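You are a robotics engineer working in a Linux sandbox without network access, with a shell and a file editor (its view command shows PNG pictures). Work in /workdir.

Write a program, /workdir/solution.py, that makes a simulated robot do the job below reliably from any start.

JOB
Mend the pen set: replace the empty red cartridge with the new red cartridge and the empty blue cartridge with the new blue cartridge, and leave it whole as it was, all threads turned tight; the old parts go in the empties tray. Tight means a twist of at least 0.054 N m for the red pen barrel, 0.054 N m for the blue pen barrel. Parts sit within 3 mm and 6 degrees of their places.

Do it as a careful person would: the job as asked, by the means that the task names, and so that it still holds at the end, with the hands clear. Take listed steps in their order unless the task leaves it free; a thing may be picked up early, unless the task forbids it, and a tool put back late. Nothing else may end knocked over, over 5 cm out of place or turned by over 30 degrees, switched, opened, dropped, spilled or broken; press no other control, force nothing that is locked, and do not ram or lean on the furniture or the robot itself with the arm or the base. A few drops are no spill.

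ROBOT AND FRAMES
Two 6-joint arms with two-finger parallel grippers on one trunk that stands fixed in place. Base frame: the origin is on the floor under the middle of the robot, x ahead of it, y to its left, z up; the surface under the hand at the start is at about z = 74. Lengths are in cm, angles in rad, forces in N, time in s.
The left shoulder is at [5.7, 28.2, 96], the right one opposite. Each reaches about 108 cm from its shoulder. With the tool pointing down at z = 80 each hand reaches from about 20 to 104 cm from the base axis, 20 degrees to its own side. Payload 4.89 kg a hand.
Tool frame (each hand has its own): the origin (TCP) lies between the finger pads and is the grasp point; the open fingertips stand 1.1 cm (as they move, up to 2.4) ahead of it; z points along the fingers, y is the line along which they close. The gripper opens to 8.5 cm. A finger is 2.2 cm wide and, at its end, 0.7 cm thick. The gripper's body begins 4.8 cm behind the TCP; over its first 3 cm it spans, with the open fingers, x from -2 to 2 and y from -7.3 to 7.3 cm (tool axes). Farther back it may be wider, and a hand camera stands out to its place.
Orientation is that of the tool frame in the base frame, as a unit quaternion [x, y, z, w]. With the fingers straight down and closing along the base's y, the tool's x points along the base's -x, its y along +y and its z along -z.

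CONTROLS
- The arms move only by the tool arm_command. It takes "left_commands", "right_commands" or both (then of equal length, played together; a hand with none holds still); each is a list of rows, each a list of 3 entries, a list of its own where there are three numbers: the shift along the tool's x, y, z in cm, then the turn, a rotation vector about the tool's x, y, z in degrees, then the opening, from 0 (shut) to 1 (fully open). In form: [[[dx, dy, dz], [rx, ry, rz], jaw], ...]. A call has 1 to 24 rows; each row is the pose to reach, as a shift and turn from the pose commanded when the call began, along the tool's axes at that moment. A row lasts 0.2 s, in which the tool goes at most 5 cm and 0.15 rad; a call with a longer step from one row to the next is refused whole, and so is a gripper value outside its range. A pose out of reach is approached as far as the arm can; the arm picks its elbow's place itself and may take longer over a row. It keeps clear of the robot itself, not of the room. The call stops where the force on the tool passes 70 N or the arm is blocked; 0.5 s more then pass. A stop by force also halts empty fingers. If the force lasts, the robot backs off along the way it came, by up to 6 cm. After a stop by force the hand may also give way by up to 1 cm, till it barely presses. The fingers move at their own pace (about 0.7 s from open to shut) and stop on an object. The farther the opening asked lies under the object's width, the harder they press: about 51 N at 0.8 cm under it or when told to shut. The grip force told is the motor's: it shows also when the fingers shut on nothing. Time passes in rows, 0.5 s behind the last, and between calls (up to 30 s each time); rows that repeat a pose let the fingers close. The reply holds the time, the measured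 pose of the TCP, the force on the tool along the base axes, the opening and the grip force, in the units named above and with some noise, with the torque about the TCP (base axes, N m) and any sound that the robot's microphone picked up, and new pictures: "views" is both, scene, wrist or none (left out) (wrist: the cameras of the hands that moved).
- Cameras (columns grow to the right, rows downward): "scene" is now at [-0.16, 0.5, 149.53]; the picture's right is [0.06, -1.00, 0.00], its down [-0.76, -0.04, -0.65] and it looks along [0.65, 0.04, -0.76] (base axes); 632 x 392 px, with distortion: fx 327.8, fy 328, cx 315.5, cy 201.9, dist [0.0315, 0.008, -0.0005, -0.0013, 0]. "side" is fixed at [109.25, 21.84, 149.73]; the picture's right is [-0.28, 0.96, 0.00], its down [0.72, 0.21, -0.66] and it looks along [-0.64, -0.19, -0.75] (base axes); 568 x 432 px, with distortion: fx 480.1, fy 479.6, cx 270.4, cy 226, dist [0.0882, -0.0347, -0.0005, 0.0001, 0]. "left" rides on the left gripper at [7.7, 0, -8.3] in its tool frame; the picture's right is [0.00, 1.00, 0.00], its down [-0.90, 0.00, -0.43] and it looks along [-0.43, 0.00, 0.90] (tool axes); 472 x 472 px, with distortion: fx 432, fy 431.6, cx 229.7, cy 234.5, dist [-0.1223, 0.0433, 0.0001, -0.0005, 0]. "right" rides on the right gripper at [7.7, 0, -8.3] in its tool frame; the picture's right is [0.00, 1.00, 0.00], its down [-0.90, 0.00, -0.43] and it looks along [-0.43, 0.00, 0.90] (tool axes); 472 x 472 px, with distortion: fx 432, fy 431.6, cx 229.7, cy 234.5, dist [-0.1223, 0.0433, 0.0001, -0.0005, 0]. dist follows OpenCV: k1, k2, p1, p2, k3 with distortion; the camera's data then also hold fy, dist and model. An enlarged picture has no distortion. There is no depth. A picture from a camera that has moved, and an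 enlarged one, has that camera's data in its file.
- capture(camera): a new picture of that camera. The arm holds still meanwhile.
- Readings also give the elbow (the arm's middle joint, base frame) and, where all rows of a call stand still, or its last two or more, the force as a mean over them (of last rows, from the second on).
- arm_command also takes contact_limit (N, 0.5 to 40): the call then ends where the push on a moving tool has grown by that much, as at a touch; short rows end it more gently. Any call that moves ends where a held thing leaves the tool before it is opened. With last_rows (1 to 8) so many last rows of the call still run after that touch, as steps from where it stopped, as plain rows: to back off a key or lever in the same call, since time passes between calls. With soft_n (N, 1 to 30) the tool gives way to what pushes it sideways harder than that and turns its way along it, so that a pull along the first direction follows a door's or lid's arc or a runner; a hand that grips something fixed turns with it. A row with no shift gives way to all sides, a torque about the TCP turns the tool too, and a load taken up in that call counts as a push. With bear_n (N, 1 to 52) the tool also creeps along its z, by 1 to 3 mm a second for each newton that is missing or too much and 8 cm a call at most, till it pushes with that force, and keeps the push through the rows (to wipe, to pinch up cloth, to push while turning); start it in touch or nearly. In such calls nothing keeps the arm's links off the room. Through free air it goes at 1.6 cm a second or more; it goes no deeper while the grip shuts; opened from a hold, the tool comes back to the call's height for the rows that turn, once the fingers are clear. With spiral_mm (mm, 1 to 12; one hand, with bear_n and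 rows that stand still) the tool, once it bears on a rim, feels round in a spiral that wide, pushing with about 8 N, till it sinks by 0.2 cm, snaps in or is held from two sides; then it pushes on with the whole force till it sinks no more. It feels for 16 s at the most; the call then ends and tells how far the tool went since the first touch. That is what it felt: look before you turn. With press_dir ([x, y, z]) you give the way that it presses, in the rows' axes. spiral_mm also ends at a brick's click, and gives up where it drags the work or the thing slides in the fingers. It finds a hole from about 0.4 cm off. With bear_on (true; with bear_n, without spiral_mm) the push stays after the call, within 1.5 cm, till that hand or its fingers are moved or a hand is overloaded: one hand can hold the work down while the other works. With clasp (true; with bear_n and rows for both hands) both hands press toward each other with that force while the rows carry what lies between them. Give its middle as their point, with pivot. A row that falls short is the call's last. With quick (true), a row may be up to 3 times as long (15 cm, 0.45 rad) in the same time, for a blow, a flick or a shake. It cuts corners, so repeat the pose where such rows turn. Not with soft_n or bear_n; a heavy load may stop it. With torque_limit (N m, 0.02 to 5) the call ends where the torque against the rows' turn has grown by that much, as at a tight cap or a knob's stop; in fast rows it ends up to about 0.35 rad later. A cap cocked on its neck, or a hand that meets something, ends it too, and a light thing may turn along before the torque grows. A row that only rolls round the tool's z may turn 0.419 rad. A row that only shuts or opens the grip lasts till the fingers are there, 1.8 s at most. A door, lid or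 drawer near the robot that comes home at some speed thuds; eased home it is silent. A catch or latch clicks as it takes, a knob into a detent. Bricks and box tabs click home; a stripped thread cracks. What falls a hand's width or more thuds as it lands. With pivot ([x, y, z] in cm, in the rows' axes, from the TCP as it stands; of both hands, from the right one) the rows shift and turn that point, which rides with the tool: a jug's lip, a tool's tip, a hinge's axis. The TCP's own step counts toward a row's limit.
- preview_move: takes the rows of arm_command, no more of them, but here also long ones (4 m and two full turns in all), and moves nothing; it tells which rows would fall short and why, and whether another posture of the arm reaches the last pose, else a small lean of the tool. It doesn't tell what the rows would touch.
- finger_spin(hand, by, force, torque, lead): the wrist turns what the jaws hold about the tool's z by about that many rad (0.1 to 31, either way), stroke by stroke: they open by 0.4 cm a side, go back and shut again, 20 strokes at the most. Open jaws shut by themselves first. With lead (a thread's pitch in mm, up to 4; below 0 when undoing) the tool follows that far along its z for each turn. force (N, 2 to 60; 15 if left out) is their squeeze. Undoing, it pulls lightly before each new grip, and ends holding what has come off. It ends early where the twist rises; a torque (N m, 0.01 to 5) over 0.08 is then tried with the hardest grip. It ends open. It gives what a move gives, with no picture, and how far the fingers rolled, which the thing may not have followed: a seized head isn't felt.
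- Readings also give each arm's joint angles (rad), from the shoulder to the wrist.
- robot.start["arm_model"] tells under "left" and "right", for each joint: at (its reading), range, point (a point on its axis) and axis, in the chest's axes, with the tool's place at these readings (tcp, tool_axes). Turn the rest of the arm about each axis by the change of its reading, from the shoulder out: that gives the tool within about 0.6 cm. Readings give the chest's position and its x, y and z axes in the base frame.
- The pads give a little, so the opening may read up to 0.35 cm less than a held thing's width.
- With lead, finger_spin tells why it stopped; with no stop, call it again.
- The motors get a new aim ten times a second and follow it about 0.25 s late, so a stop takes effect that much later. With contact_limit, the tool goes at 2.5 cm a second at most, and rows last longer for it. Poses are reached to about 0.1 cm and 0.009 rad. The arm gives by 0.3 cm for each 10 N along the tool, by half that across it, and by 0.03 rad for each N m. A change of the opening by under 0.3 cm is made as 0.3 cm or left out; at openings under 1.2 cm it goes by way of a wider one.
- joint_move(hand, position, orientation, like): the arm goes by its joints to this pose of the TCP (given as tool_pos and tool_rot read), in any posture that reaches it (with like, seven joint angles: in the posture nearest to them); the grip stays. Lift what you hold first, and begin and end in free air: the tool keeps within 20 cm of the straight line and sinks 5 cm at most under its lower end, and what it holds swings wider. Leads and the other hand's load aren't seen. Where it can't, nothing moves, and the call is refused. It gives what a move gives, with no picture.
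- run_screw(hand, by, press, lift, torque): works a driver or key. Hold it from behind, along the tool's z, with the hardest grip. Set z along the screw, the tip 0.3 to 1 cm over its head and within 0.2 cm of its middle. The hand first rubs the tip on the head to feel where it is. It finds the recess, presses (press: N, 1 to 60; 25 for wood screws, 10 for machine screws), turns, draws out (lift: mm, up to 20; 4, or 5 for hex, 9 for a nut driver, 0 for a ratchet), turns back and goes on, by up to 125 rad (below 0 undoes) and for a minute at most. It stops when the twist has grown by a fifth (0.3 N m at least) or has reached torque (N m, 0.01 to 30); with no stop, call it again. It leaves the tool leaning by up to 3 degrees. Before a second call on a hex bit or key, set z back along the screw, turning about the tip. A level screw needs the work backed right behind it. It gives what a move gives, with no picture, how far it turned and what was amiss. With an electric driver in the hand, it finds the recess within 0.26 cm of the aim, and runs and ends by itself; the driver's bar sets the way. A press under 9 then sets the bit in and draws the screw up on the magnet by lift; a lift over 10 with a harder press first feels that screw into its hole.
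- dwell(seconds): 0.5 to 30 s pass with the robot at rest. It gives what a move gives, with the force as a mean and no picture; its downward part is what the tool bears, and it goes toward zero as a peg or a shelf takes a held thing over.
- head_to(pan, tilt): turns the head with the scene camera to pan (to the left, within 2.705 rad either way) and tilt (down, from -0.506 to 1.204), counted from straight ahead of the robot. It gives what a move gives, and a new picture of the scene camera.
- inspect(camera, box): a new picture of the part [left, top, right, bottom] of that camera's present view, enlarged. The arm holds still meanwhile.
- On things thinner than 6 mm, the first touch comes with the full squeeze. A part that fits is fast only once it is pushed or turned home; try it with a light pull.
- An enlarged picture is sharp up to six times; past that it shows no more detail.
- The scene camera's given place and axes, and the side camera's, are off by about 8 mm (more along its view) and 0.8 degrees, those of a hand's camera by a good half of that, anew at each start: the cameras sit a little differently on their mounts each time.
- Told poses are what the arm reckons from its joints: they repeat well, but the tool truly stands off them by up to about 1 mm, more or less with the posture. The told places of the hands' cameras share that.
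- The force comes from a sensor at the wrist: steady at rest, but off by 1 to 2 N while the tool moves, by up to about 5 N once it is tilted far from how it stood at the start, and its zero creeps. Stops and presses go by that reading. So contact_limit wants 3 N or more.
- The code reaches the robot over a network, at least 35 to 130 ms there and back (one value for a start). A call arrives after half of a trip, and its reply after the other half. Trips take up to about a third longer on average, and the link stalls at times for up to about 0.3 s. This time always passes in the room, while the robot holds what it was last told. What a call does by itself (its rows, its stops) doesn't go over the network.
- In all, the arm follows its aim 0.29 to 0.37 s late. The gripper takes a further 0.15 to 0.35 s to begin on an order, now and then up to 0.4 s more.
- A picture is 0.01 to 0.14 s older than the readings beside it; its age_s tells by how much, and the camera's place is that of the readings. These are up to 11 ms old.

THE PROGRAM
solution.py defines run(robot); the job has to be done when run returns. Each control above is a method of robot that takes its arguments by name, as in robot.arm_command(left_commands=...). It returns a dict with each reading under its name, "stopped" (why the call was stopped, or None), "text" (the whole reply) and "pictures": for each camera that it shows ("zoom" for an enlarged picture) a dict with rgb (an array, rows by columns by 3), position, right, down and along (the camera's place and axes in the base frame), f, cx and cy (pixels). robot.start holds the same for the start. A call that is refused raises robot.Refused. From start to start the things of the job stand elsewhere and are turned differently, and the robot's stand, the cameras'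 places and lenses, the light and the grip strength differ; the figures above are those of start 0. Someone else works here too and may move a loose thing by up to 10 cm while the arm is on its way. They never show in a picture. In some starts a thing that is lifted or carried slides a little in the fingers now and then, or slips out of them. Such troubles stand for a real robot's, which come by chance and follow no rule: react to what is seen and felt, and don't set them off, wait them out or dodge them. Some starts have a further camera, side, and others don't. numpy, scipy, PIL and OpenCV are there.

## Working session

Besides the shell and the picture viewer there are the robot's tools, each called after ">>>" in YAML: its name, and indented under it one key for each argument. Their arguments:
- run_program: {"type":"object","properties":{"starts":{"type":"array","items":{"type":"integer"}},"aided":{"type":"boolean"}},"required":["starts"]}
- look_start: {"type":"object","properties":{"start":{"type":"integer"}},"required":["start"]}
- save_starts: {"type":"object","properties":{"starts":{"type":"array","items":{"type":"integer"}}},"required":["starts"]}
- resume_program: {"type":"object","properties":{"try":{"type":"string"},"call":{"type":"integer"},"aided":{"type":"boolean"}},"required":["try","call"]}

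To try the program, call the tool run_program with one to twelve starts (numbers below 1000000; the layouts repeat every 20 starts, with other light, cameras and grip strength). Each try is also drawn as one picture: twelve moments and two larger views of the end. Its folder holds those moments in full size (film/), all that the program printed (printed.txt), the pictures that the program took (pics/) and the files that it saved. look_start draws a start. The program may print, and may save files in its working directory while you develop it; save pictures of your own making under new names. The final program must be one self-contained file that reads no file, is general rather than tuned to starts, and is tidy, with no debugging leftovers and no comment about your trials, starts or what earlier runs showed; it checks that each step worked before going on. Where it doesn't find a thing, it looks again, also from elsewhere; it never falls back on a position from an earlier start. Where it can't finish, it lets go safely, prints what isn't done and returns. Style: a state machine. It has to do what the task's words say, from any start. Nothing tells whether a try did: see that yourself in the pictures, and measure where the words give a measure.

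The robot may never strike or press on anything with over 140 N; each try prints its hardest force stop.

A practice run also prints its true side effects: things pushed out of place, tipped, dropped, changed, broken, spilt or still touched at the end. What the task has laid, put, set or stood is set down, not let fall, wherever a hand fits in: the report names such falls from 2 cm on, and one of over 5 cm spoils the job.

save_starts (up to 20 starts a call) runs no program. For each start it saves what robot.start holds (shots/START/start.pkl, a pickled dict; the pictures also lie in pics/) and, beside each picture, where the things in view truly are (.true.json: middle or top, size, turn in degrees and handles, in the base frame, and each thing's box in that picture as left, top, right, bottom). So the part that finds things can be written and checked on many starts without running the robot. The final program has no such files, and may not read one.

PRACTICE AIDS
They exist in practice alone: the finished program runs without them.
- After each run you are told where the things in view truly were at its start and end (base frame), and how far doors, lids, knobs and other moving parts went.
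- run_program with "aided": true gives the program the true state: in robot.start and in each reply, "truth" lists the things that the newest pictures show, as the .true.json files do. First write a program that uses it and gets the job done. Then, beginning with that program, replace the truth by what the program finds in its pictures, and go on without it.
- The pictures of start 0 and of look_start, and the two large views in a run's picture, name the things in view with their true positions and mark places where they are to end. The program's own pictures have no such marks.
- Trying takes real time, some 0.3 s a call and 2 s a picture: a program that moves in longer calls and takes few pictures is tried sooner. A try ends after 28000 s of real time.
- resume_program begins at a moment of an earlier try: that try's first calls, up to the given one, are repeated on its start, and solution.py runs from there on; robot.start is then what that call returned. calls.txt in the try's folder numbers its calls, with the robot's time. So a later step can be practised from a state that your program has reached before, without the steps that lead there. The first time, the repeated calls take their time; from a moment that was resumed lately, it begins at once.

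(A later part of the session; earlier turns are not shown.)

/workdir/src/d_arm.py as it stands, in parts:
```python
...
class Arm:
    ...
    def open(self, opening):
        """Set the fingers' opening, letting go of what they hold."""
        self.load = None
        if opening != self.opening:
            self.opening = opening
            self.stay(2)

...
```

```bash
cd /workdir; grep -E '^(==|!!|   [A-Z])' runs/018_start0/log.txt
```

```text
== SURVEY mat (call 0, t 0, real 0)
== CALIBRATE left (call 1, t 0, real 2)
   MOUNT 8 [ 4.883e-01  3.108e-01  3.458e-01 -2.100e-03  3.000e-04  1.000e-04] err 0.009
== CALIBRATE right (call 13, t 22, real 19)
   MOUNT 8 [ 0.1804  0.2392 -1.1493  0.0039 -0.0025 -0.0022] err 0.010
== UNSCREW red barrel (call 25, t 46, real 38)
   LOC pen stand err [0.05 0.03] yaw -0.2
== PARK red barrel (call 59, t 120, real 131)
   LOC barrel rest err [-0.01  0.09] yaw 0.3
== PULL empty red cartridge (call 68, t 133, real 148)
   LOC pen stand err [0.05 0.03] yaw -0.2
   LOC pen stand err [-0.16  0.02] yaw 0.2
== DISCARD empty red cartridge (call 92, t 177, real 217)
   LOC empties tray err [-0.08  0.09] yaw 0.7
== TAKE new red cartridge (call 100, t 195, real 239)
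   LOC cartridge holder err [-0.06  0.02] yaw 0.7
   INK new red cartridge -0.13
   INK new red cartridge 0.72
   INK new red cartridge -0.13
   INK new red cartridge -0.03
   INK new red cartridge 0.10
   INK new red cartridge -0.47
== INSERT new red cartridge (call 117, t 223, real 268)
   LOC pen stand err [-0.1   0.03] yaw 0.0
== PRESS new red cartridge (call 127, t 242, real 303)
   LOC pen stand err [-0.1   0.07] yaw 0.1
== TAKE red barrel (call 141, t 263, real 337)
   LOC barrel rest err [0.03 0.04] yaw 0.0
   INK red barrel 0.73
== MOUNT red barrel (call 160, t 295, real 370)
   LOC pen stand err [0.02 0.06] yaw -0.4
== TIGHTEN red barrel (call 168, t 308, real 391)
   LOC pen stand err [0.04 0.04] yaw -0.4
== UNSCREW blue barrel (call 754, t 909, real 1692)
   LOC pen stand err [0.09 0.  ] yaw 0.4
== PARK blue barrel (call 797, t 995, real 1831)
   LOC barrel rest err [0.02 0.08] yaw 0.4
== PULL empty blue cartridge (call 805, t 1007, real 1850)
   LOC pen stand err [-0.12  0.11] yaw 0.8
   LOC pen stand err [-0.01  0.03] yaw 0.3
== DISCARD empty blue cartridge (call 830, t 1054, real 1928)
   LOC empties tray err [0.07 0.06] yaw 0.3
== TAKE new blue cartridge (call 838, t 1072, real 1951)
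   LOC cartridge holder err [-0.13  0.05] yaw 0.7
   INK new blue cartridge -0.64
   INK new blue cartridge -0.60
   INK new blue cartridge -0.65
   INK new blue cartridge 0.12
   INK new blue cartridge 0.47
   INK new blue cartridge -0.57
== INSERT new blue cartridge (call 857, t 1105, real 1974)
   LOC pen stand err [-0.16  0.07] yaw 0.0
== PRESS new blue cartridge (call 867, t 1124, real 2010)
   LOC pen stand err [-0.15  0.07] yaw -0.0
== TAKE blue barrel (call 880, t 1144, real 2040)
   LOC barrel rest err [0.05 0.07] yaw 0.3
   INK blue barrel 0.49
== MOUNT blue barrel (call 898, t 1175, real 2071)
   LOC pen stand err [0.07 0.07] yaw -0.4
== TIGHTEN blue barrel (call 907, t 1188, real 2093)
   LOC pen stand err [0.05 0.05] yaw 0.6
== END call 1383 t 1687 real 3145
```

View /workdir/runs/018_start0/film.png

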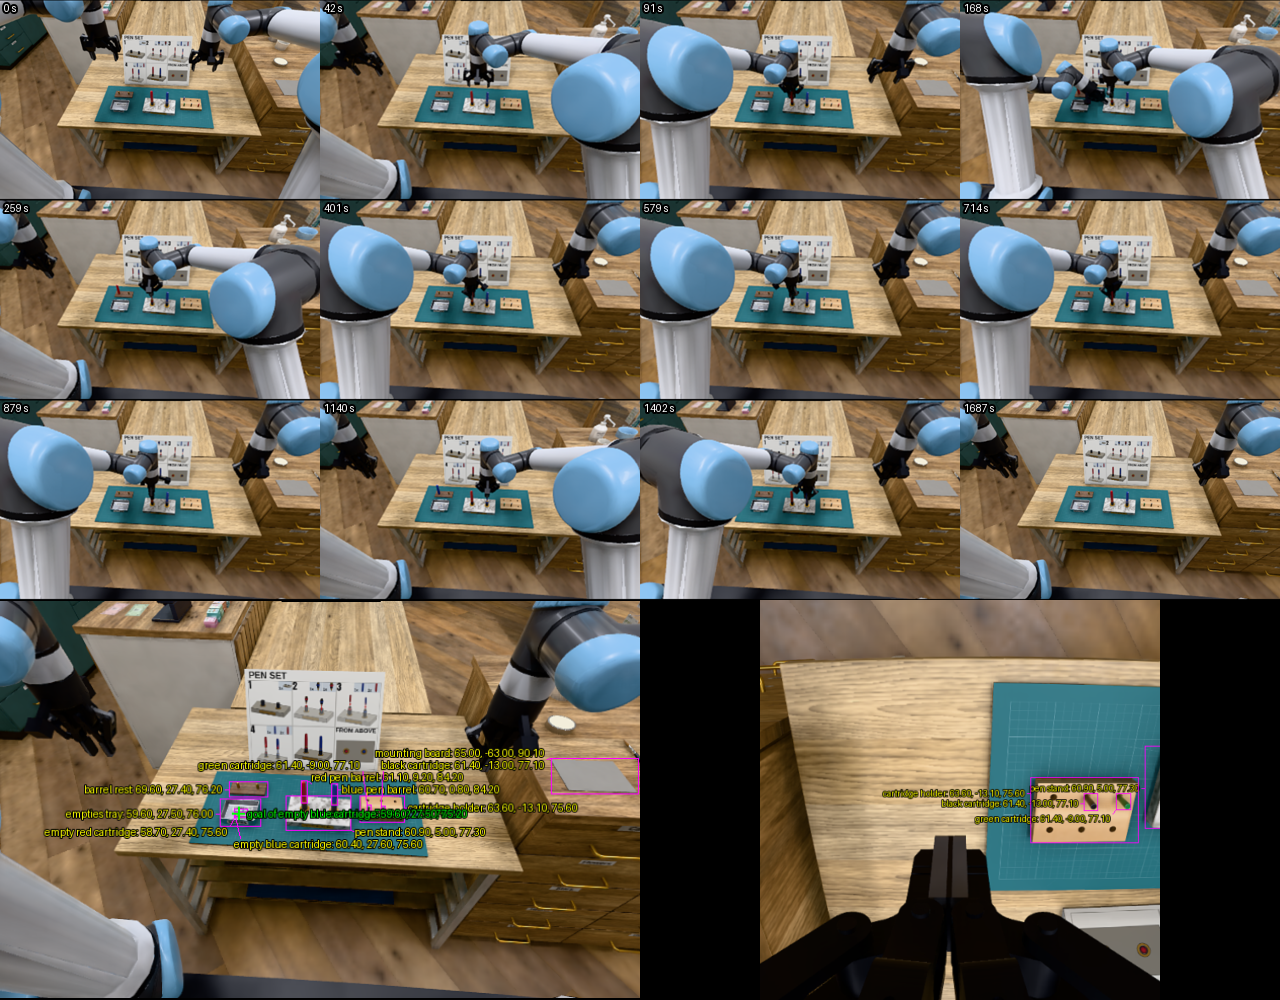

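```bash
cd /workdir; awk '/== MOUNT red/,/== UNSCREW blue/' runs/018_start0/log.txt | cut -c1-210 > /tmp/t.txt; head -42 /tmp/t.txt; echo ...; tail -22 /tmp/t.txt
```

```text
== MOUNT red barrel (call 160, t 295, real 370)
  #161 t296 L n3 d[-0.0, -0.02, -10.33] r[0.0, 0.0, 0.0]  -> [69.72, 30.47, 92.81] F[0.1, 0.1, -0.5] Tz0.02 w1.57   
  #162 t298 L n6 d[8.68, -21.26, 0.05] r[-0.0, 0.0, -0.0]  -> [60.96, 9.22, 92.76] F[0.6, 0.4, -0.1] Tz0.02 w1.57   
  #163 capture {'camera': 'left'}
   LOC pen stand err [0.02 0.06] yaw -0.4
  #164 t300 L n1 d[-0.1, 0.02, 3.17] r[0.0, 0.0, 0.0]  -> [61.06, 9.23, 89.65] F[-0.4, 0.2, -0.1] Tz0.04 w1.57   
  #165 t300 L n1 d[-0.0, 0.02, 0.56] r[-0.0, -0.0, 0.0]  -> [61.04, 9.21, 89.06] F[0.6, -0.2, 0.1] Tz0.02 w1.57   
  #166 t301 L n1 d[-0.02, 0.04, -0.03] r[0.0, 0.0, 0.0]  -> [61.03, 9.31, 89.06] F[0.5, -0.2, 0.1] Tz0.02 w1.57   
  #167 t306 L n22 d[-0.03, -0.08, 4.27] r[0.0, -0.0, 0.0] {'contact_limit': 4.0} -> [60.99, 9.27, 85.42] F[-0.7, 0.2, -0.2] Tz0.05 w1.57  STOP stopped in row 21 (left hand): the force on the tool changed by as 
  #168 t308 L n2 d[0.0, 0.0, 0.0] r[0.0, 0.0, 0.0]  -> [61.08, 9.19, 85.43] F[-0.35, 0.23, -0.24] Tz0.02 w2.81   
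== TIGHTEN red barrel (call 168, t 308, real 391)
  #169 t309 L n2 d[0.03, 0.02, -7.37] r[-0.0, -0.0, -0.0]  -> [61.06, 9.27, 92.78] F[0.0, 0.1, -0.5] Tz0.0 w2.81   
  #170 capture {'camera': 'left'}
   LOC pen stand err [0.04 0.04] yaw -0.4
  #171 t310 L n1 d[-0.04, -0.04, 1.58] r[0.0, -0.0, -0.0]  -> [61.09, 9.27, 91.22] F[0.5, -0.6, -0.2] Tz0.03 w2.81   
  #172 t313 L n12 d[-0.03, -0.04, 5.92] r[0.0, -0.0, -0.0] {'contact_limit': 4.0} -> [61.14, 9.2, 85.3] F[-0.4, -0.1, 0.5] Tz0.03 w2.81   
  #173 t314 L n1 d[0.05, 0.04, -0.0] r[-0.0, 0.0, 0.0]  -> [61.14, 9.2, 85.3] F[-0.1, -0.4, 0.5] Tz0.02 w2.81   
  #174 t315 L n1 d[0.05, 0.04, -0.0] r[-0.0, 0.0, 0.0]  -> [61.02, 9.28, 85.3] F[-0.3, -0.5, -0.4] Tz0.03 w2.81   
  #175 t317 L n7 d[0.0, 0.0, -0.0] r[0.0, 0.0, -148.0]  -> [61.01, 9.29, 85.3] F[0.3, 0.3, 0.1] Tz0.02 w2.81   
  #176 t318 L n1 d[0.0, 0.0, 0.0] r[0.0, 0.0, 0.0]  -> [61.01, 9.29, 85.31] F[0.5, 0.32, 0.19] Tz0.02 w2.81   
  #177 t319 L n1 d[0.0, 0.0, 0.0] r[0.0, 0.0, 0.0]  -> [61.01, 9.28, 85.31] F[0.48, 0.3, 0.18] Tz0.03 w2.81   
  #178 t320 L n1 d[0.0, 0.0, 0.0] r[0.0, 0.0, 0.0]  -> [61.01, 9.28, 85.31] F[0.49, 0.32, 0.15] Tz0.03 w2.81   
  #179 t322 L n2 d[0.0, 0.0, 0.0] r[0.0, 0.0, 0.0]  -> [61.01, 9.27, 85.32] F[0.36, -0.15, 0.33] Tz0.03 w1.51   
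  #180 t325 L n15 d[0.0, 0.0, 0.09] r[0.0, 0.0, 332.0] {'torque_limit': 0.06} -> [61.09, 9.24, 85.31] F[1.4, -0.3, 0.2] Tz0.08 w1.51  STOP stopped in row 9 (left hand): the torque grew by the amount asked; the 
  #181 t326 L n1 d[0.0, 0.0, 0.0] r[0.0, 0.0, 0.0]  -> [61.09, 9.24, 85.31] F[1.06, 0.26, 0.21] Tz0.03 w1.51   
  #182 t326 L n1 d[0.0, 0.0, 0.0] r[0.0, 0.0, 0.0]  -> [61.09, 9.24, 85.31] F[0.63, 0.34, 0.19] Tz0.03 w1.51   
  #183 t328 L n1 d[0.0, 0.0, 0.0] r[0.0, 0.0, 0.0]  -> [61.09, 9.24, 85.3] F[0.4, 0.35, 0.13] Tz0.03 w1.49   
  #184 t330 L n8 d[0.0, 0.0, 0.05] r[0.0, 0.0, 180.0] {'torque_limit': 0.06} -> [61.02, 9.25, 85.21] F[-2.6, -0.4, 0.2] Tz0.04 w1.49   
  #185 t331 L n1 d[0.0, 0.0, 0.0] r[0.0, 0.0, 0.0]  -> [61.03, 9.25, 85.21] F[-2.5, -0.2, 0.3] Tz0.05 w1.49   
  #186 t332 L n1 d[0.0, 0.0, 0.0] r[0.0, 0.0, 0.0]  -> [61.03, 9.25, 85.21] F[-2.42, -0.21, 0.28] Tz0.04 w1.49   
  #187 t333 L n1 d[0.0, 0.0, 0.0] r[0.0, 0.0, 0.0]  -> [61.03, 9.25, 85.21] F[-2.36, -0.21, 0.23] Tz0.04 w1.49   
  #188 t335 L n2 d[0.0, 0.0, 0.0] r[0.0, 0.0, 0.0]  -> [61.1, 9.27, 85.25] F[-0.89, 0.17, 0.27] Tz0.02 w2.89   
  #189 t338 L n15 d[0.0, 0.0, -0.0] r[0.0, 0.0, -331.0]  -> [61.1, 9.27, 85.26] F[-0.2, 0.4, 0.0] Tz0.02 w2.89   
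  #190 t340 L n1 d[0.0, 0.0, 0.0] r[0.0, 0.0, 0.0]  -> [61.09, 9.27, 85.25] F[-0.04, 0.41, -0.1] Tz0.02 w2.89   
  #191 t340 L n1 d[0.0, 0.0, 0.0] r[0.0, 0.0, 0.0]  -> [61.09, 9.27, 85.26] F[-0.05, 0.42, -0.11] Tz0.02 w2.89   
  #192 t341 L n1 d[0.0, 0.0, 0.0] r[0.0, 0.0, 0.0]  -> [61.09, 9.27, 85.26] F[-0.07, 0.44, -0.08] Tz0.02 w2.89   
  #193 t343 L n2 d[0.0, 0.0, 0.0] r[0.0, 0.0, 0.0]  -> [61.08, 9.25, 85.27] F[-0.33, -0.23, -0.08] Tz0.0 w1.51   
  #194 t349 L n15 d[0.0, 0.0, 0.09] r[0.0, 0.0, 333.0] {'torque_limit': 0.06} -> [61.12, 9.25, 85.17] F[0.4, -0.1, -0.1] Tz0.04 w1.51   
  #195 t350 L n1 d[0.0, 0.0, 0.0] r[0.0, 0.0, 0.0]  -> [61.11, 9.25, 85.17] F[0.43, -0.04, -0.15] Tz0.02 w1.51   
  #196 t350 L n1 d[0.0, 0.0, 0.0] r[0.0, 0.0, 0.0]  -> [61.11, 9.25, 85.17] F[0.41, -0.03, -0.14] Tz0.01 w1.51   
  #197 t351 L n1 d[0.0, 0.0, 0.0] r[0.0, 0.0, 0.0]  -> [61.11, 9.25, 85.17] F[0.42, -0.06, -0.14] Tz0.02 w1.51   
  #198 t353 L n2 d[0.0, 0.0, 0.0] r[0.0, 0.0, 0.0]  -> [61.11, 9.24, 85.17] F[0.42, 0.04, -0.17] Tz0.03 w2.89   
...
  #734 t888 L n1 d[0.0, 0.0, 0.0] r[0.0, 0.0, 0.0]  -> [61.0, 8.92, 85.04] F[0.45, -0.59, -0.18] Tz-0.03 w1.49   
  #735 t890 L n1 d[0.0, 0.0, 0.0] r[0.0, 0.0, 0.0]  -> [61.0, 8.92, 85.04] F[0.53, -0.57, -0.2] Tz-0.03 w1.49   
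  #736 t890 L n1 d[0.0, 0.0, 0.0] r[0.0, 0.0, 0.0]  -> [61.0, 8.92, 85.04] F[0.52, -0.55, -0.16] Tz-0.03 w1.49   
  #737 t891 L n24 d[0.0, 0.0, 0.06] r[0.0, 0.0, 204.0] {'torque_limit': 0.06} -> [60.99, 8.92, 85.04] F[1.0, -0.2, -0.4] Tz-0.06 w1.49  STOP stopped in row 3 (left hand): the torque grew by the amount asked; th
  #738 t892 L n1 d[0.0, 0.0, 0.0] r[0.0, 0.0, 0.0]  -> [60.99, 8.92, 85.04] F[0.99, -0.57, -0.63] Tz0.03 w1.49   
  #739 t893 L n1 d[0.0, 0.0, 0.0] r[0.0, 0.0, 0.0]  -> [60.99, 8.92, 85.04] F[1.1, -0.52, -0.59] Tz0.04 w1.49   
  #740 t894 L n1 d[0.0, 0.0, 0.0] r[0.0, 0.0, 0.0]  -> [60.99, 8.92, 85.04] F[1.14, -0.48, -0.57] Tz0.03 w1.49   
  #741 t895 L n24 d[0.0, 0.0, 0.06] r[0.0, 0.0, 202.0] {'torque_limit': 0.06} -> [61.01, 8.94, 85.03] F[0.8, -0.4, -0.6] Tz-0.07 w1.51  STOP stopped in row 2 (left hand): the torque grew by the amount asked; th
  #742 t896 L n1 d[0.0, 0.0, 0.0] r[0.0, 0.0, 0.0]  -> [61.01, 8.94, 85.03] F[1.04, -0.12, -0.05] Tz0.03 w1.49   
  #743 t897 L n1 d[0.0, 0.0, 0.0] r[0.0, 0.0, 0.0]  -> [61.01, 8.94, 85.04] F[1.15, -0.25, -0.06] Tz0.11 w1.49   
  #744 t898 L n1 d[0.0, 0.0, 0.0] r[0.0, 0.0, 0.0]  -> [61.01, 8.94, 85.04] F[1.2, -0.27, -0.06] Tz0.1 w1.49   
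  #745 t899 L n24 d[0.0, 0.0, 0.06] r[0.0, 0.0, 201.0] {'torque_limit': 0.06} -> [60.98, 8.95, 85.03] F[0.4, 0.2, -0.2] Tz-0.06 w1.51  STOP stopped in row 3 (left hand): the torque grew by the amount asked; the
  #746 t900 L n1 d[0.0, 0.0, 0.0] r[0.0, 0.0, 0.0]  -> [60.98, 8.94, 85.03] F[0.34, 0.24, -0.83] Tz0.03 w1.51   
  #747 t901 L n1 d[0.0, 0.0, 0.0] r[0.0, 0.0, 0.0]  -> [60.98, 8.94, 85.03] F[0.54, 0.16, -0.85] Tz0.14 w1.51   
  #748 t902 L n1 d[0.0, 0.0, 0.0] r[0.0, 0.0, 0.0]  -> [60.98, 8.94, 85.04] F[0.52, 0.12, -0.83] Tz0.14 w1.51   
  #749 t903 L n1 d[0.0, 0.0, 0.0] r[0.0, 0.0, 4.0]  -> [60.96, 8.95, 85.04] F[-0.3, 0.5, -0.4] Tz0.12 w1.51   
  #750 t904 L n1 d[0.0, 0.0, 0.0] r[0.0, 0.0, 0.0]  -> [60.96, 8.95, 85.04] F[-0.33, 0.3, -0.28] Tz0.17 w1.51   
  #751 t905 L n1 d[0.0, 0.0, 0.0] r[0.0, 0.0, 0.0]  -> [60.97, 8.95, 85.04] F[-0.4, 0.25, -0.26] Tz0.18 w1.51   
  #752 t906 L n1 d[0.0, 0.0, 0.0] r[0.0, 0.0, 0.0]  -> [60.97, 8.95, 85.04] F[-0.38, 0.22, -0.22] Tz0.18 w1.51   
  #753 t907 L n2 d[0.0, 0.0, 0.0] r[0.0, 0.0, 0.0]  -> [60.97, 8.95, 85.05] F[0.23, 0.2, -0.35] Tz0.03 w2.81   
  #754 t909 L n4 d[0.0, 0.0, 0.0] r[0.0, 0.0, 73.0]  -> [60.96, 8.95, 85.05] F[0.6, 0.2, -0.4] Tz0.03 w2.81   
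== UNSCREW blue barrel (call 754, t 909, real 1692)
```

```bash
cd /workdir; cat > short.py <<'E'
import re,sys
for l in sys.stdin:
    l=l.rstrip().replace('0.0, ','0,').replace('-0,','0,').replace(', ',',').replace('d[0,0,0.0] r[0,0,0.0]','.').replace("'",'').replace(' the force on the tool changed by as much as was asked','').replace('stopped in ','')
    l=re.sub(r'\((left|right) hand\):','',l)
    print(l[:int(sys.argv[1]) if len(sys.argv)>1 else 130])
E
sed -n '42,100p' /tmp/t.txt | python3 short.py 120; grep -c STOP /tmp/t.txt; grep -E 'n(15|24|[0-9][0-9]?) d.*torque_limit' /tmp/t.txt | sed -E 's/.*#([0-9]+).*r\[0.0, 0.0, ([0-9.]+)\].*Tz([-0-9.]+) .*row ([0-9]+).*/\1:\2:\3:r\4/' | cut -c1-22 | tr '\n' ' '
```

```text
  #198 t353 L n2 .  -> [61.11,9.24,85.17] F[0.42,0.04,-0.17] Tz0.03 w2.89
  #199 t357 L n15 d[0,0,-0.0] r[0,0,-332.0]  -> [61.11,9.23,85.18] F[0.2,-0.1,-0.4] Tz0.02 w2.89
  #200 t358 L n1 .  -> [61.11,9.23,85.19] F[0.28,-0.05,-0.39] Tz0.03 w2.89
  #201 t359 L n1 .  -> [61.11,9.23,85.19] F[0.3,-0.06,-0.36] Tz0.03 w2.89
  #202 t360 L n1 .  -> [61.11,9.23,85.19] F[0.28,-0.05,-0.38] Tz0.03 w2.89
  #203 t361 L n2 .  -> [61.1,9.22,85.2] F[0.08,-0.45,-0.19] Tz0.01 w1.51
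  #204 t368 L n24 d[0,0,0.06] r[0,0,204.0] {torque_limit: 0.06} -> [61.07,9.28,85.15] F[-2.4,1.8,1.0] Tz0.04 w1.51
  #205 t372 L n15 d[0,0,0.04] r[0,0,128.0] {torque_limit: 0.06} -> [61.14,9.24,85.12] F[-0.2,0.6,2.4] Tz0.04 w1.51
  #206 t373 L n1 .  -> [61.14,9.24,85.12] F[-0.32,0.46,2.21] Tz0.02 w1.51
  #207 t374 L n1 .  -> [61.14,9.24,85.12] F[-0.31,0.42,2.27] Tz0.01 w1.51
  #208 t375 L n1 .  -> [61.15,9.23,85.12] F[-0.19,0.42,2.24] Tz0.01 w1.51
  #209 t377 L n2 .  -> [61.04,9.22,85.01] F[0.01,-0.2,0.34] Tz0.03 w2.89
  #210 t380 L n15 d[0,0,-0.0] r[0,0,-332.0]  -> [61.08,9.22,85.03] F[-0.6,0.5,0.3] Tz0.04 w2.89
  #211 t381 L n1 .  -> [61.09,9.23,85.03] F[-0.43,0.52,0.26] Tz0.03 w2.89
  #212 t382 L n1 .  -> [61.09,9.23,85.03] F[-0.44,0.54,0.25] Tz0.03 w2.89
  #213 t383 L n1 .  -> [61.09,9.23,85.03] F[-0.48,0.54,0.24] Tz0.04 w2.89
  #214 t385 L n2 .  -> [61.09,9.23,85.03] F[-0.45,0.5,0.33] Tz0.02 w1.57
  #215 t388 L n24 d[0,0,0.06] r[0,0,204.0] {torque_limit: 0.06} -> [61.06,9.21,85.01] F[0.4,0.4,-0.7] Tz-0.05 w1.57  STO
  #216 t389 L n1 .  -> [61.06,9.21,85.01] F[0.56,-0.02,-0.62] Tz-0.05 w1.57
  #217 t390 L n1 .  -> [61.05,9.21,85.01] F[0.66,-0.05,-0.62] Tz-0.04 w1.57
  #218 t391 L n1 .  -> [61.05,9.21,85.01] F[0.67,-0.05,-0.58] Tz-0.04 w1.57
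  #219 t392 L n24 d[0,0,0.06] r[0,0,202.0] {torque_limit: 0.06} -> [61.06,9.21,85.02] F[0.6,0.6,0.2] Tz-0.05 w1.57  STOP
  #220 t393 L n1 .  -> [61.06,9.21,85.02] F[0.71,0.14,-0.54] Tz-0.05 w1.57
  #221 t394 L n1 .  -> [61.06,9.21,85.02] F[0.68,0.13,-0.55] Tz-0.05 w1.57
  #222 t394 L n1 .  -> [61.06,9.21,85.02] F[0.65,0.07,-0.56] Tz-0.05 w1.57
  #223 t396 L n24 d[0,0,0.06] r[0,0,200.0] {torque_limit: 0.06} -> [61.06,9.22,85.02] F[0.8,-0.2,-0.2] Tz-0.06 w1.57  ST
  #224 t396 L n1 .  -> [61.06,9.22,85.02] F[1.26,-0.09,0.03] Tz-0.06 w1.57
  #225 t397 L n1 .  -> [61.06,9.22,85.02] F[1.23,-0.07,0.02] Tz-0.07 w1.57
  #226 t398 L n1 .  -> [61.06,9.22,85.02] F[1.24,-0.11,0.02] Tz-0.06 w1.57
  #227 t399 L n24 d[0,0,0.06] r[0,0,204.0] {torque_limit: 0.06} -> [61.06,9.21,85.01] F[-0.1,-0.2,0.0] Tz-0.04 w1.51  ST
  #228 t400 L n1 .  -> [61.06,9.22,85.01] F[0.05,-0.02,0.1] Tz-0.07 w1.51
  #229 t401 L n1 .  -> [61.06,9.21,85.01] F[0.03,-0.08,0.09] Tz-0.07 w1.51
  #230 t402 L n1 .  -> [61.06,9.21,85.01] F[0.02,-0.09,0.09] Tz-0.07 w1.51
  #231 t403 L n24 d[0,0,0.06] r[0,0,201.0] {torque_limit: 0.06} -> [61.06,9.21,85.01] F[0.2,0.2,-0.2] Tz-0.06 w1.51  STO
  #232 t404 L n1 .  -> [61.06,9.21,85.01] F[0.53,-0.22,-0.31] Tz-0.06 w1.51
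  #233 t405 L n1 .  -> [61.06,9.21,85.01] F[0.54,-0.27,-0.3] Tz-0.06 w1.51
  #234 t406 L n1 .  -> [61.06,9.21,85.01] F[0.52,-0.27,-0.31] Tz-0.05 w1.51
  #235 t407 L n24 d[0,0,0.06] r[0,0,199.0] {torque_limit: 0.06} -> [61.06,9.21,85.02] F[0.6,-0.1,-0.7] Tz-0.06 w1.51  ST
  #236 t408 L n1 .  -> [61.06,9.21,85.02] F[0.53,-0.46,-0.16] Tz-0.07 w1.51
  #237 t409 L n1 .  -> [61.06,9.21,85.02] F[0.5,-0.46,-0.23] Tz-0.06 w1.51
  #238 t410 L n1 .  -> [61.06,9.21,85.02] F[0.47,-0.46,-0.2] Tz-0.06 w1.51
  #239 t411 L n24 d[0,0,0.06] r[0,0,205.0] {torque_limit: 0.06} -> [61.06,9.21,85.01] F[0.4,-0.5,0.4] Tz-0.06 w1.49  STO
  #240 t412 L n1 .  -> [61.06,9.21,85.01] F[0.08,-0.48,0.14] Tz0.02 w1.49
  #241 t413 L n1 .  -> [61.06,9.21,85.01] F[0.03,-0.51,0.13] Tz0.02 w1.49
  #242 t414 L n1 .  -> [61.05,9.21,85.01] F[0.01,-0.55,0.14] Tz0.02 w1.49
  #243 t415 L n24 d[0,0,0.06] r[0,0,203.0] {torque_limit: 0.06} -> [61.06,9.21,85.01] F[0.7,0.3,0.3] Tz-0.06 w1.49  STOP
  #244 t416 L n1 .  -> [61.05,9.21,85.01] F[0.83,0.35,0.11] Tz0.04 w1.49
  #245 t416 L n1 .  -> [61.05,9.21,85.01] F[0.84,0.32,0.12] Tz0.04 w1.49
  #246 t417 L n1 .  -> [61.05,9.21,85.01] F[0.81,0.31,0.1] Tz0.04 w1.49
  #247 t418 L n24 d[0,0,0.06] r[0,0,201.0] {torque_limit: 0.06} -> [61.05,9.21,85.01] F[1.0,0,-0.3] Tz-0.06 w1.49  STOP 
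  #248 t419 L n1 .  -> [61.05,9.21,85.01] F[1.04,0.12,-0.17] Tz0.0 w1.49
  #249 t420 L n1 .  -> [61.05,9.21,85.01] F[0.99,0.1,-0.18] Tz0.03 w1.49
  #250 t421 L n1 .  -> [61.05,9.21,85.01] F[1.0,0.09,-0.18] Tz0.03 w1.49
  #251 t422 L n24 d[0,0,0.06] r[0,0,199.0] {torque_limit: 0.06} -> [61.05,9.21,85.01] F[1.5,-0.1,-0.4] Tz-0.07 w1.51  ST
  #252 t423 L n1 .  -> [61.05,9.21,85.01] F[1.15,-0.16,-0.14] Tz0.0 w1.51
  #253 t424 L n1 .  -> [61.05,9.21,85.01] F[1.09,-0.22,-0.17] Tz0.04 w1.51
  #254 t425 L n1 .  -> [61.05,9.21,85.01] F[1.07,-0.29,-0.14] Tz0.1 w1.51
  #255 t426 L n24 d[0,0,0.06] r[0,0,205.0] {torque_limit: 0.06} -> [61.06,9.22,85.01] F[0.6,0.3,0.5] Tz-0.05 w1.51  STOP
  #256 t427 L n1 .  -> [61.06,9.22,85.01] F[1.02,-0.11,-0.19] Tz-0.01 w1.51
134
180:332.0:0.08:r9   #184 t330 L n8 d[0.0   #194 t349 L n15 d[0.   #204 t368 L n24 d[0.   #205 t372 L n15 d[0. 215:204.0:-0.05:r11 219:202.0:-0.05:r3 223:200.0:-0.06:r3 227:204.0:-0.04:r3 231:201.0:-0.06:r3 235:199.0:-0.06:r3 239:205.0:-0.06:r2 243:203.0:-0.06:r3 247:201.0:-0.06:r3 251:199.0:-0.07:r2 255:205.0:-0.05:r3 259:201.0:-0.04:r2 263:200.0:-0.04:r2 267:199.0:-0.03:r2 271:205.0:-0.03:r2 275:204.0:-0.06:r2 279:202.0:-0.06:r2 283:202.0:-0.06:r2 287:200.0:-0.06:r2 291:199.0:-0.04:r3 295:205.0:-0.05:r3 299:202.0:-0.02:r3 303:200.0:-0.05:r3 307:205.0:-0.05:r3 311:202.0:-0.06:r3 315:200.0:-0.06:r3 319:198.0:-0.07:r3 323:196.0:-0.08:r3 327:188.0:-0.06:r2 331:187.0:-0.04:r3 335:180.0:-0.04:r3 339:177.0:-0.06:r3 343:175.0:-0.06:r3 347:173.0:-0.07:r2 351:170.0:-0.07:r3 355:168.0:-0.06:r3 359:165.0:-0.05:r3 363:163.0:-0.04:r2 367:162.0:-0.06:r2 371:160.0:-0.06:r3 375:153.0:-0.07:r3 379:150.0:-0.06:r3 383:148.0:-0.04:r3 387:145.0:-0.06:r2 391:143.0:-0.08:r2 395:141.0:-0.02:r3 399:139.0:-0.06:r3 403:137.0:-0.05:r3 407:134.0:-0.04:r3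 411:131.0:-0.04:r2 415:129.0:-0.03:r2 419:127.0:-0.07:r2 423:126.0:-0.06:r2 427:124.0:-0.06:r2 431:122.0:-0.04:r3 435:117.0:-0.04:r3 439:115.0:-0.05:r2 443:114.0:-0.06:r2 447:112.0:-0.05:r2 451:112.0:-0.06:r3 455:107.0:-0.06:r2 459:105.0:-0.07:r3 463:103.0:-0.06:r2 467:102.0:-0.06:r2 471:100.0:-0.07:r3 475:98.0:-0.06:r3 479:96.0:-0.04:r3 483:94.0:-0.05:r2 487:91.0:-0.06:r3 491:89.0:-0.06:r2 495:89.0:-0.06:r3 499:82.0:-0.05:r3 503:76.0:-0.07:r2 507:74.0:-0.06:r3 511:71.0:-0.06:r3 515:69.0:-0.06:r3 519:67.0:-0.07:r2 523:65.0:-0.07:r3 527:63.0:-0.07:r3 531:60.0:-0.04:r3 535:58.0:-0.06:r2 539:56.0:-0.05:r2 543:55.0:-0.07:r2 547:53.0:-0.05:r3 551:50.0:-0.06:r3 555:44.0:-0.04:r2 559:42.0:-0.06:r2 563:41.0:-0.04:r2 567:39.0:-0.08:r2 571:38.0:-0.04:r2 575:36.0:-0.04:r3 579:34.0:-0.07:r3 583:31.0:-0.04:r3 587:28.0:-0.05:r3 591:26.0:-0.07:r3 595:23.0:-0.07:r3 599:21.0:-0.07:r3 603:19.0:-0.06:r3 607:17.0:-0.06:r2 611:16.0:-0.06:r2 615:14.0:-0.06:r2 619:13.0:-0.06:r2 623:8.0:-0.07:r1 633:205.0:-0.06:r3 637:202.0:-0.05:r2 641:206.0:-0.06:r3 645:204.0:-0.06:r3 649:203.0:-0.08:r2 653:202.0:-0.08:r2 657:206.0:-0.05:r3 661:204.0:-0.06:r3 665:202.0:-0.06:r3 669:206.0:-0.05:r2 673:205.0:-0.06:r2 677:204.0:-0.06:r3 681:204.0:-0.06:r2 685:203.0:-0.08:r2 689:202.0:-0.08:r2 693:201.0:-0.06:r2 697:206.0:-0.07:r2 701:205.0:-0.08:r2 705:204.0:-0.07:r2 709:203.0:-0.07:r2 713:202.0:-0.05:r3 717:206.0:-0.04:r3 721:204.0:-0.06:r2 725:203.0:-0.08:r2 729:201.0:-0.05:r2 733:206.0:-0.06:r3 737:204.0:-0.06:r3 741:202.0:-0.07:r2 745:201.0:-0.06:r3 
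```

```bash
cd /workdir; python3 - <<'E'
import pickle
D=pickle.load(open('runs/018_start0/data.pkl','rb'))
for p in D['pics']:
    for t in p['truth']:
        if t['name']=='red pen barrel': print(p['n'],t['centre'],t['yaw'],t['foot_top_z'],end=' | ')
E
cat > solution.py <<'E'
import numpy as np
def run(robot):
    def cap():
        r=robot.capture(camera='left')
        for t in r['truth']:
            if t['name'] in('red pen barrel','pen stand') and 'centre' in t: print('    ',t['name'][:8],t['yaw'],t['foot_top_z'],end='')
        print()
    def roll(deg,step=23,jaw=0,hold=0,**kw):
        n=max(1,int(np.ceil(abs(deg)/step)))
        rows=[[[0,0,0],[0,0,deg*(k+1)/n],jaw] for k in range(n)]; rows+=[rows[-1]]*hold
        r=robot.arm_command(left_commands=rows,**kw)
        print('%d q%.0f T%.2f'%(deg,np.degrees(r['left_joint angles'][6]),r['left_wrist_torque'][2]),r.get('heard',''),r['stopped'] or '',end='; ')
        return r
    cap(); roll(60); cap()
    for k in range(24):
        r=roll(4)
        if k%4==3: cap()
        if r['left_wrist_torque'][2]>0.27: break
    roll(0); roll(0); cap(); roll(0,jaw=.33,hold=1); cap(); roll(0,hold=1)
    for k in range(12):
        roll(-4)
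    cap(); roll(-30); cap()
    roll(120,step=8,torque_limit=0.06); cap(); roll(0); roll(0); cap()
    roll(120,step=8,torque_limit=0.15); cap(); roll(0); roll(0); cap()
    for k in range(4): roll(4)
    cap()
E
```

```text
1 [60.9, 9.2, 84.2] -93.0 [80.6, 87.9] | 6 [60.9, 9.2, 84.2] -93.0 [80.6, 87.9] | 9 [60.9, 9.2, 84.2] -93.0 [80.6, 87.9] | 11 [60.9, 9.2, 84.2] -93.0 [80.6, 87.9] | 13 [60.9, 9.2, 84.2] -93.0 [80.6, 87.9] | 18 [60.9, 9.2, 84.2] -93.0 [80.6, 87.9] | 21 [60.9, 9.2, 84.2] -93.0 [80.6, 87.9] | 23 [60.9, 9.2, 84.2] -93.0 [80.6, 87.9] | 25 [60.9, 9.2, 84.2] -93.0 [80.6, 87.9] | 30 [60.9, 9.2, 84.2] -93.0 [80.6, 87.9] | 62 [70.0, 30.3, 91.9] 155.0 [88.3, 95.6] | 71 [69.7, 30.4, 79.2] 155.0 [75.6, 82.8] | 79 [69.7, 30.4, 79.2] 155.0 [75.6, 82.8] | 95 [69.7, 30.4, 79.2] 155.0 [75.6, 82.8] | 104 [69.7, 30.4, 79.2] 155.0 [75.6, 82.8] | 120 [69.7, 30.4, 79.2] 155.0 [75.6, 82.8] | 129 [69.7, 30.4, 79.2] 155.0 [75.6, 82.8] | 147 [69.7, 30.4, 79.2] 155.0 [75.6, 82.8] | 163 [61.0, 9.1, 91.9] 155.0 [88.3, 95.5] | 170 [61.0, 9.2, 84.5] 154.0 [80.9, 88.2] | 757 [61.0, 9.1, 84.2] 153.0 [80.6, 87.9] | 800 [61.0, 9.1, 84.2] 153.0 [80.6, 87.9] | 810 [61.0, 9.1, 84.2] 153.0 [80.6, 87.9] | 817 [61.0, 9.2, 84.2] 153.0 [80.6, 87.8] | 833 [61.1, 9.2, 84.2] 154.0 [80.6, 87.9] | 844 [61.1, 9.2, 84.2] 154.0 [80.6, 87.9] | 860 [61.1, 9.2, 84.2] 154.0 [80.6, 87.9] | 869 [61.1, 9.2, 84.2] 154.0 [80.6, 87.9] | 886 [61.1, 9.2, 84.2] 154.0 [80.6, 87.9] | 902 [61.1, 9.2, 84.2] 154.0 [80.6, 87.9] | 909 [61.1, 9.2, 84.2] 153.0 [80.6, 87.9] | 
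```

>>> resume_program:
  try: "018_start0"
  call: 214
  aided: true

```text
start 0: the program ran to its end; ended at 430 s after 52 calls; force stops 0; side effects: tp barrel red is still touched; picture: runs/019_start0/film.png
truly, at the start (base frame, cm): pen stand middle [60.7, 5.0, 77.3], turned -93.0 degrees; red nib section middle [60.9, 9.2, 79.3], turned -93.0 degrees; red cartridge middle [61.3, -17.0, 77.1], turned -91.0 degrees; red pen barrel middle [60.9, 9.2, 84.2], turned -93.0 degrees; blue nib section middle [60.5, 0.8, 79.3], turned -93.0 degrees; blue cartridge middle [65.8, -9.1, 77.1], turned -91.0 degrees; blue pen barrel middle [60.5, 0.8, 84.2], turned -93.0 degrees; empties tray top [59.6, 27.5, 75.2], turned -91.0 degrees; black cartridge middle [61.4, -13.0, 77.1], turned -91.0 degrees; green cartridge middle [61.4, -9.0, 77.1], turned -91.0 degrees; cartridge holder middle [63.6, -13.0, 75.6], turned -91.0 degrees; empties tray middle [59.6, 27.5, 76.0], turned -91.0 degrees; teal work mat middle [62.8, 7.5, 74.4], turned -91.0 degrees; barrel rest middle [69.6, 27.4, 76.2], turned -91.0 degrees; tester pen leaflet middle [89.7, 8.3, 87.3], turned -89.0 degrees
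truly, at the end (base frame, cm): pen stand middle [60.8, 5.0, 77.3], turned -93.0 degrees; red nib section middle [61.1, 9.2, 79.3], turned -94.0 degrees; red cartridge middle [61.1, 9.2, 82.0], turned -91.0 degrees; red pen barrel middle [61.1, 9.2, 84.2], turned 152.0 degrees; blue nib section middle [60.6, 0.8, 79.3], turned -93.0 degrees; blue cartridge middle [65.9, -9.1, 77.1], turned -91.0 degrees; blue pen barrel middle [60.6, 0.8, 84.2], turned -93.0 degrees; empty red cartridge middle [58.7, 27.4, 75.6], turned 179.0 degrees; empties tray top [59.6, 27.5, 75.2], turned -91.0 degrees; teal work mat middle [62.9, 7.5, 74.4], turned -91.0 degrees; green cartridge middle [61.5, -9.0, 77.1], turned -91.0 degrees; empties tray middle [59.6, 27.5, 76.0], turned -91.0 degrees; barrel rest middle [69.6, 27.4, 76.2], turned -91.0 degrees; black cartridge middle [61.4, -13.0, 77.1], turned -91.0 degrees; cartridge holder middle [63.6, -13.0, 75.6], turned -91.0 degrees; tester pen leaflet middle [89.7, 8.3, 87.3], turned -89.0 degrees
     pen stan -93.0 [74.8, 79.8]     red pen  -116.0 [80.6, 87.9]
60 q106 T0.03  ;      pen stan -93.0 [74.8, 79.8]     red pen  -176.0 [80.6, 87.9]
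4 q102 T0.05  ; 4 q98 T0.05  ; 4 q94 T0.08  ; 4 q90 T0.08  ;      pen stan -93.0 [74.8, 79.8]     red pen  169.0 [80.6, 87.9]
4 q86 T0.11  ; 4 q82 T0.12  ; 4 q78 T0.12  ; 4 q74 T0.11  ;      pen stan -93.0 [74.8, 79.8]     red pen  153.0 [80.6, 87.9]
4 q70 T0.14  ; 4 q67 T0.11  ; 4 q63 T0.29  ; 0 q63 T0.19  ; 0 q63 T0.10  ;      pen stan -93.0 [74.8, 79.8]     red pen  152.0 [80.6, 87.9]
0 q62 T0.03  ;      pen stan -93.0 [74.8, 79.8]     red pen  153.0 [80.6, 87.9]
0 q62 T0.08  ; -4 q66 T-0.02  ; -4 q70 T-0.02  ; -4 q74 T-0.04  ; -4 q78 T0.05  ; -4 q82 T0.00  ; -4 q86 T0.01  ; -4 q90 T0.02  ; -4 q94 T0.05  ; -4 q98 T0.03  ; -4 q102 T0.02  ; -4 q106 T0.02  ; -4 q110 T0.02  ;      pen stan -93.0 [74.8, 79.8]     red pen  -162.0 [80.6, 87.9]
-30 q140 T0.02  ;      pen stan -93.0 [74.8, 79.8]     red pen  -132.0 [80.6, 87.9]
120 q79 T-0.04  stopped in row 9 (left hand): the torque grew by the amount asked; the commanded pose is now the measured one;      pen stan -93.0 [74.8, 79.8]     red pen  167.0 [80.6, 87.9]
0 q79 T0.01  ; 0 q79 T0.02  ;      pen stan -93.0 [74.8, 79.8]     red pen  167.0 [80.6, 87.9]
120 q63 T-0.06  stopped in row 3 (left hand): the torque grew by the amount asked; the commanded pose is now the measured one;      pen stan -93.0 [74.8, 79.8]     red pen  155.0 [80.6, 87.9]
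0 q63 T0.02  ; 0 q63 T0.08  ;      pen stan -93.0 [74.8, 79.8]     red pen  155.0 [80.6, 87.9]
4 q60 T0.39  ; 4 q56 T0.42  ; 4 q52 T0.35  ; 4 q48 T0.29  ;      pen stan -93.0 [74.8, 79.8]     red pen  152.0 [80.6, 87.9]
```

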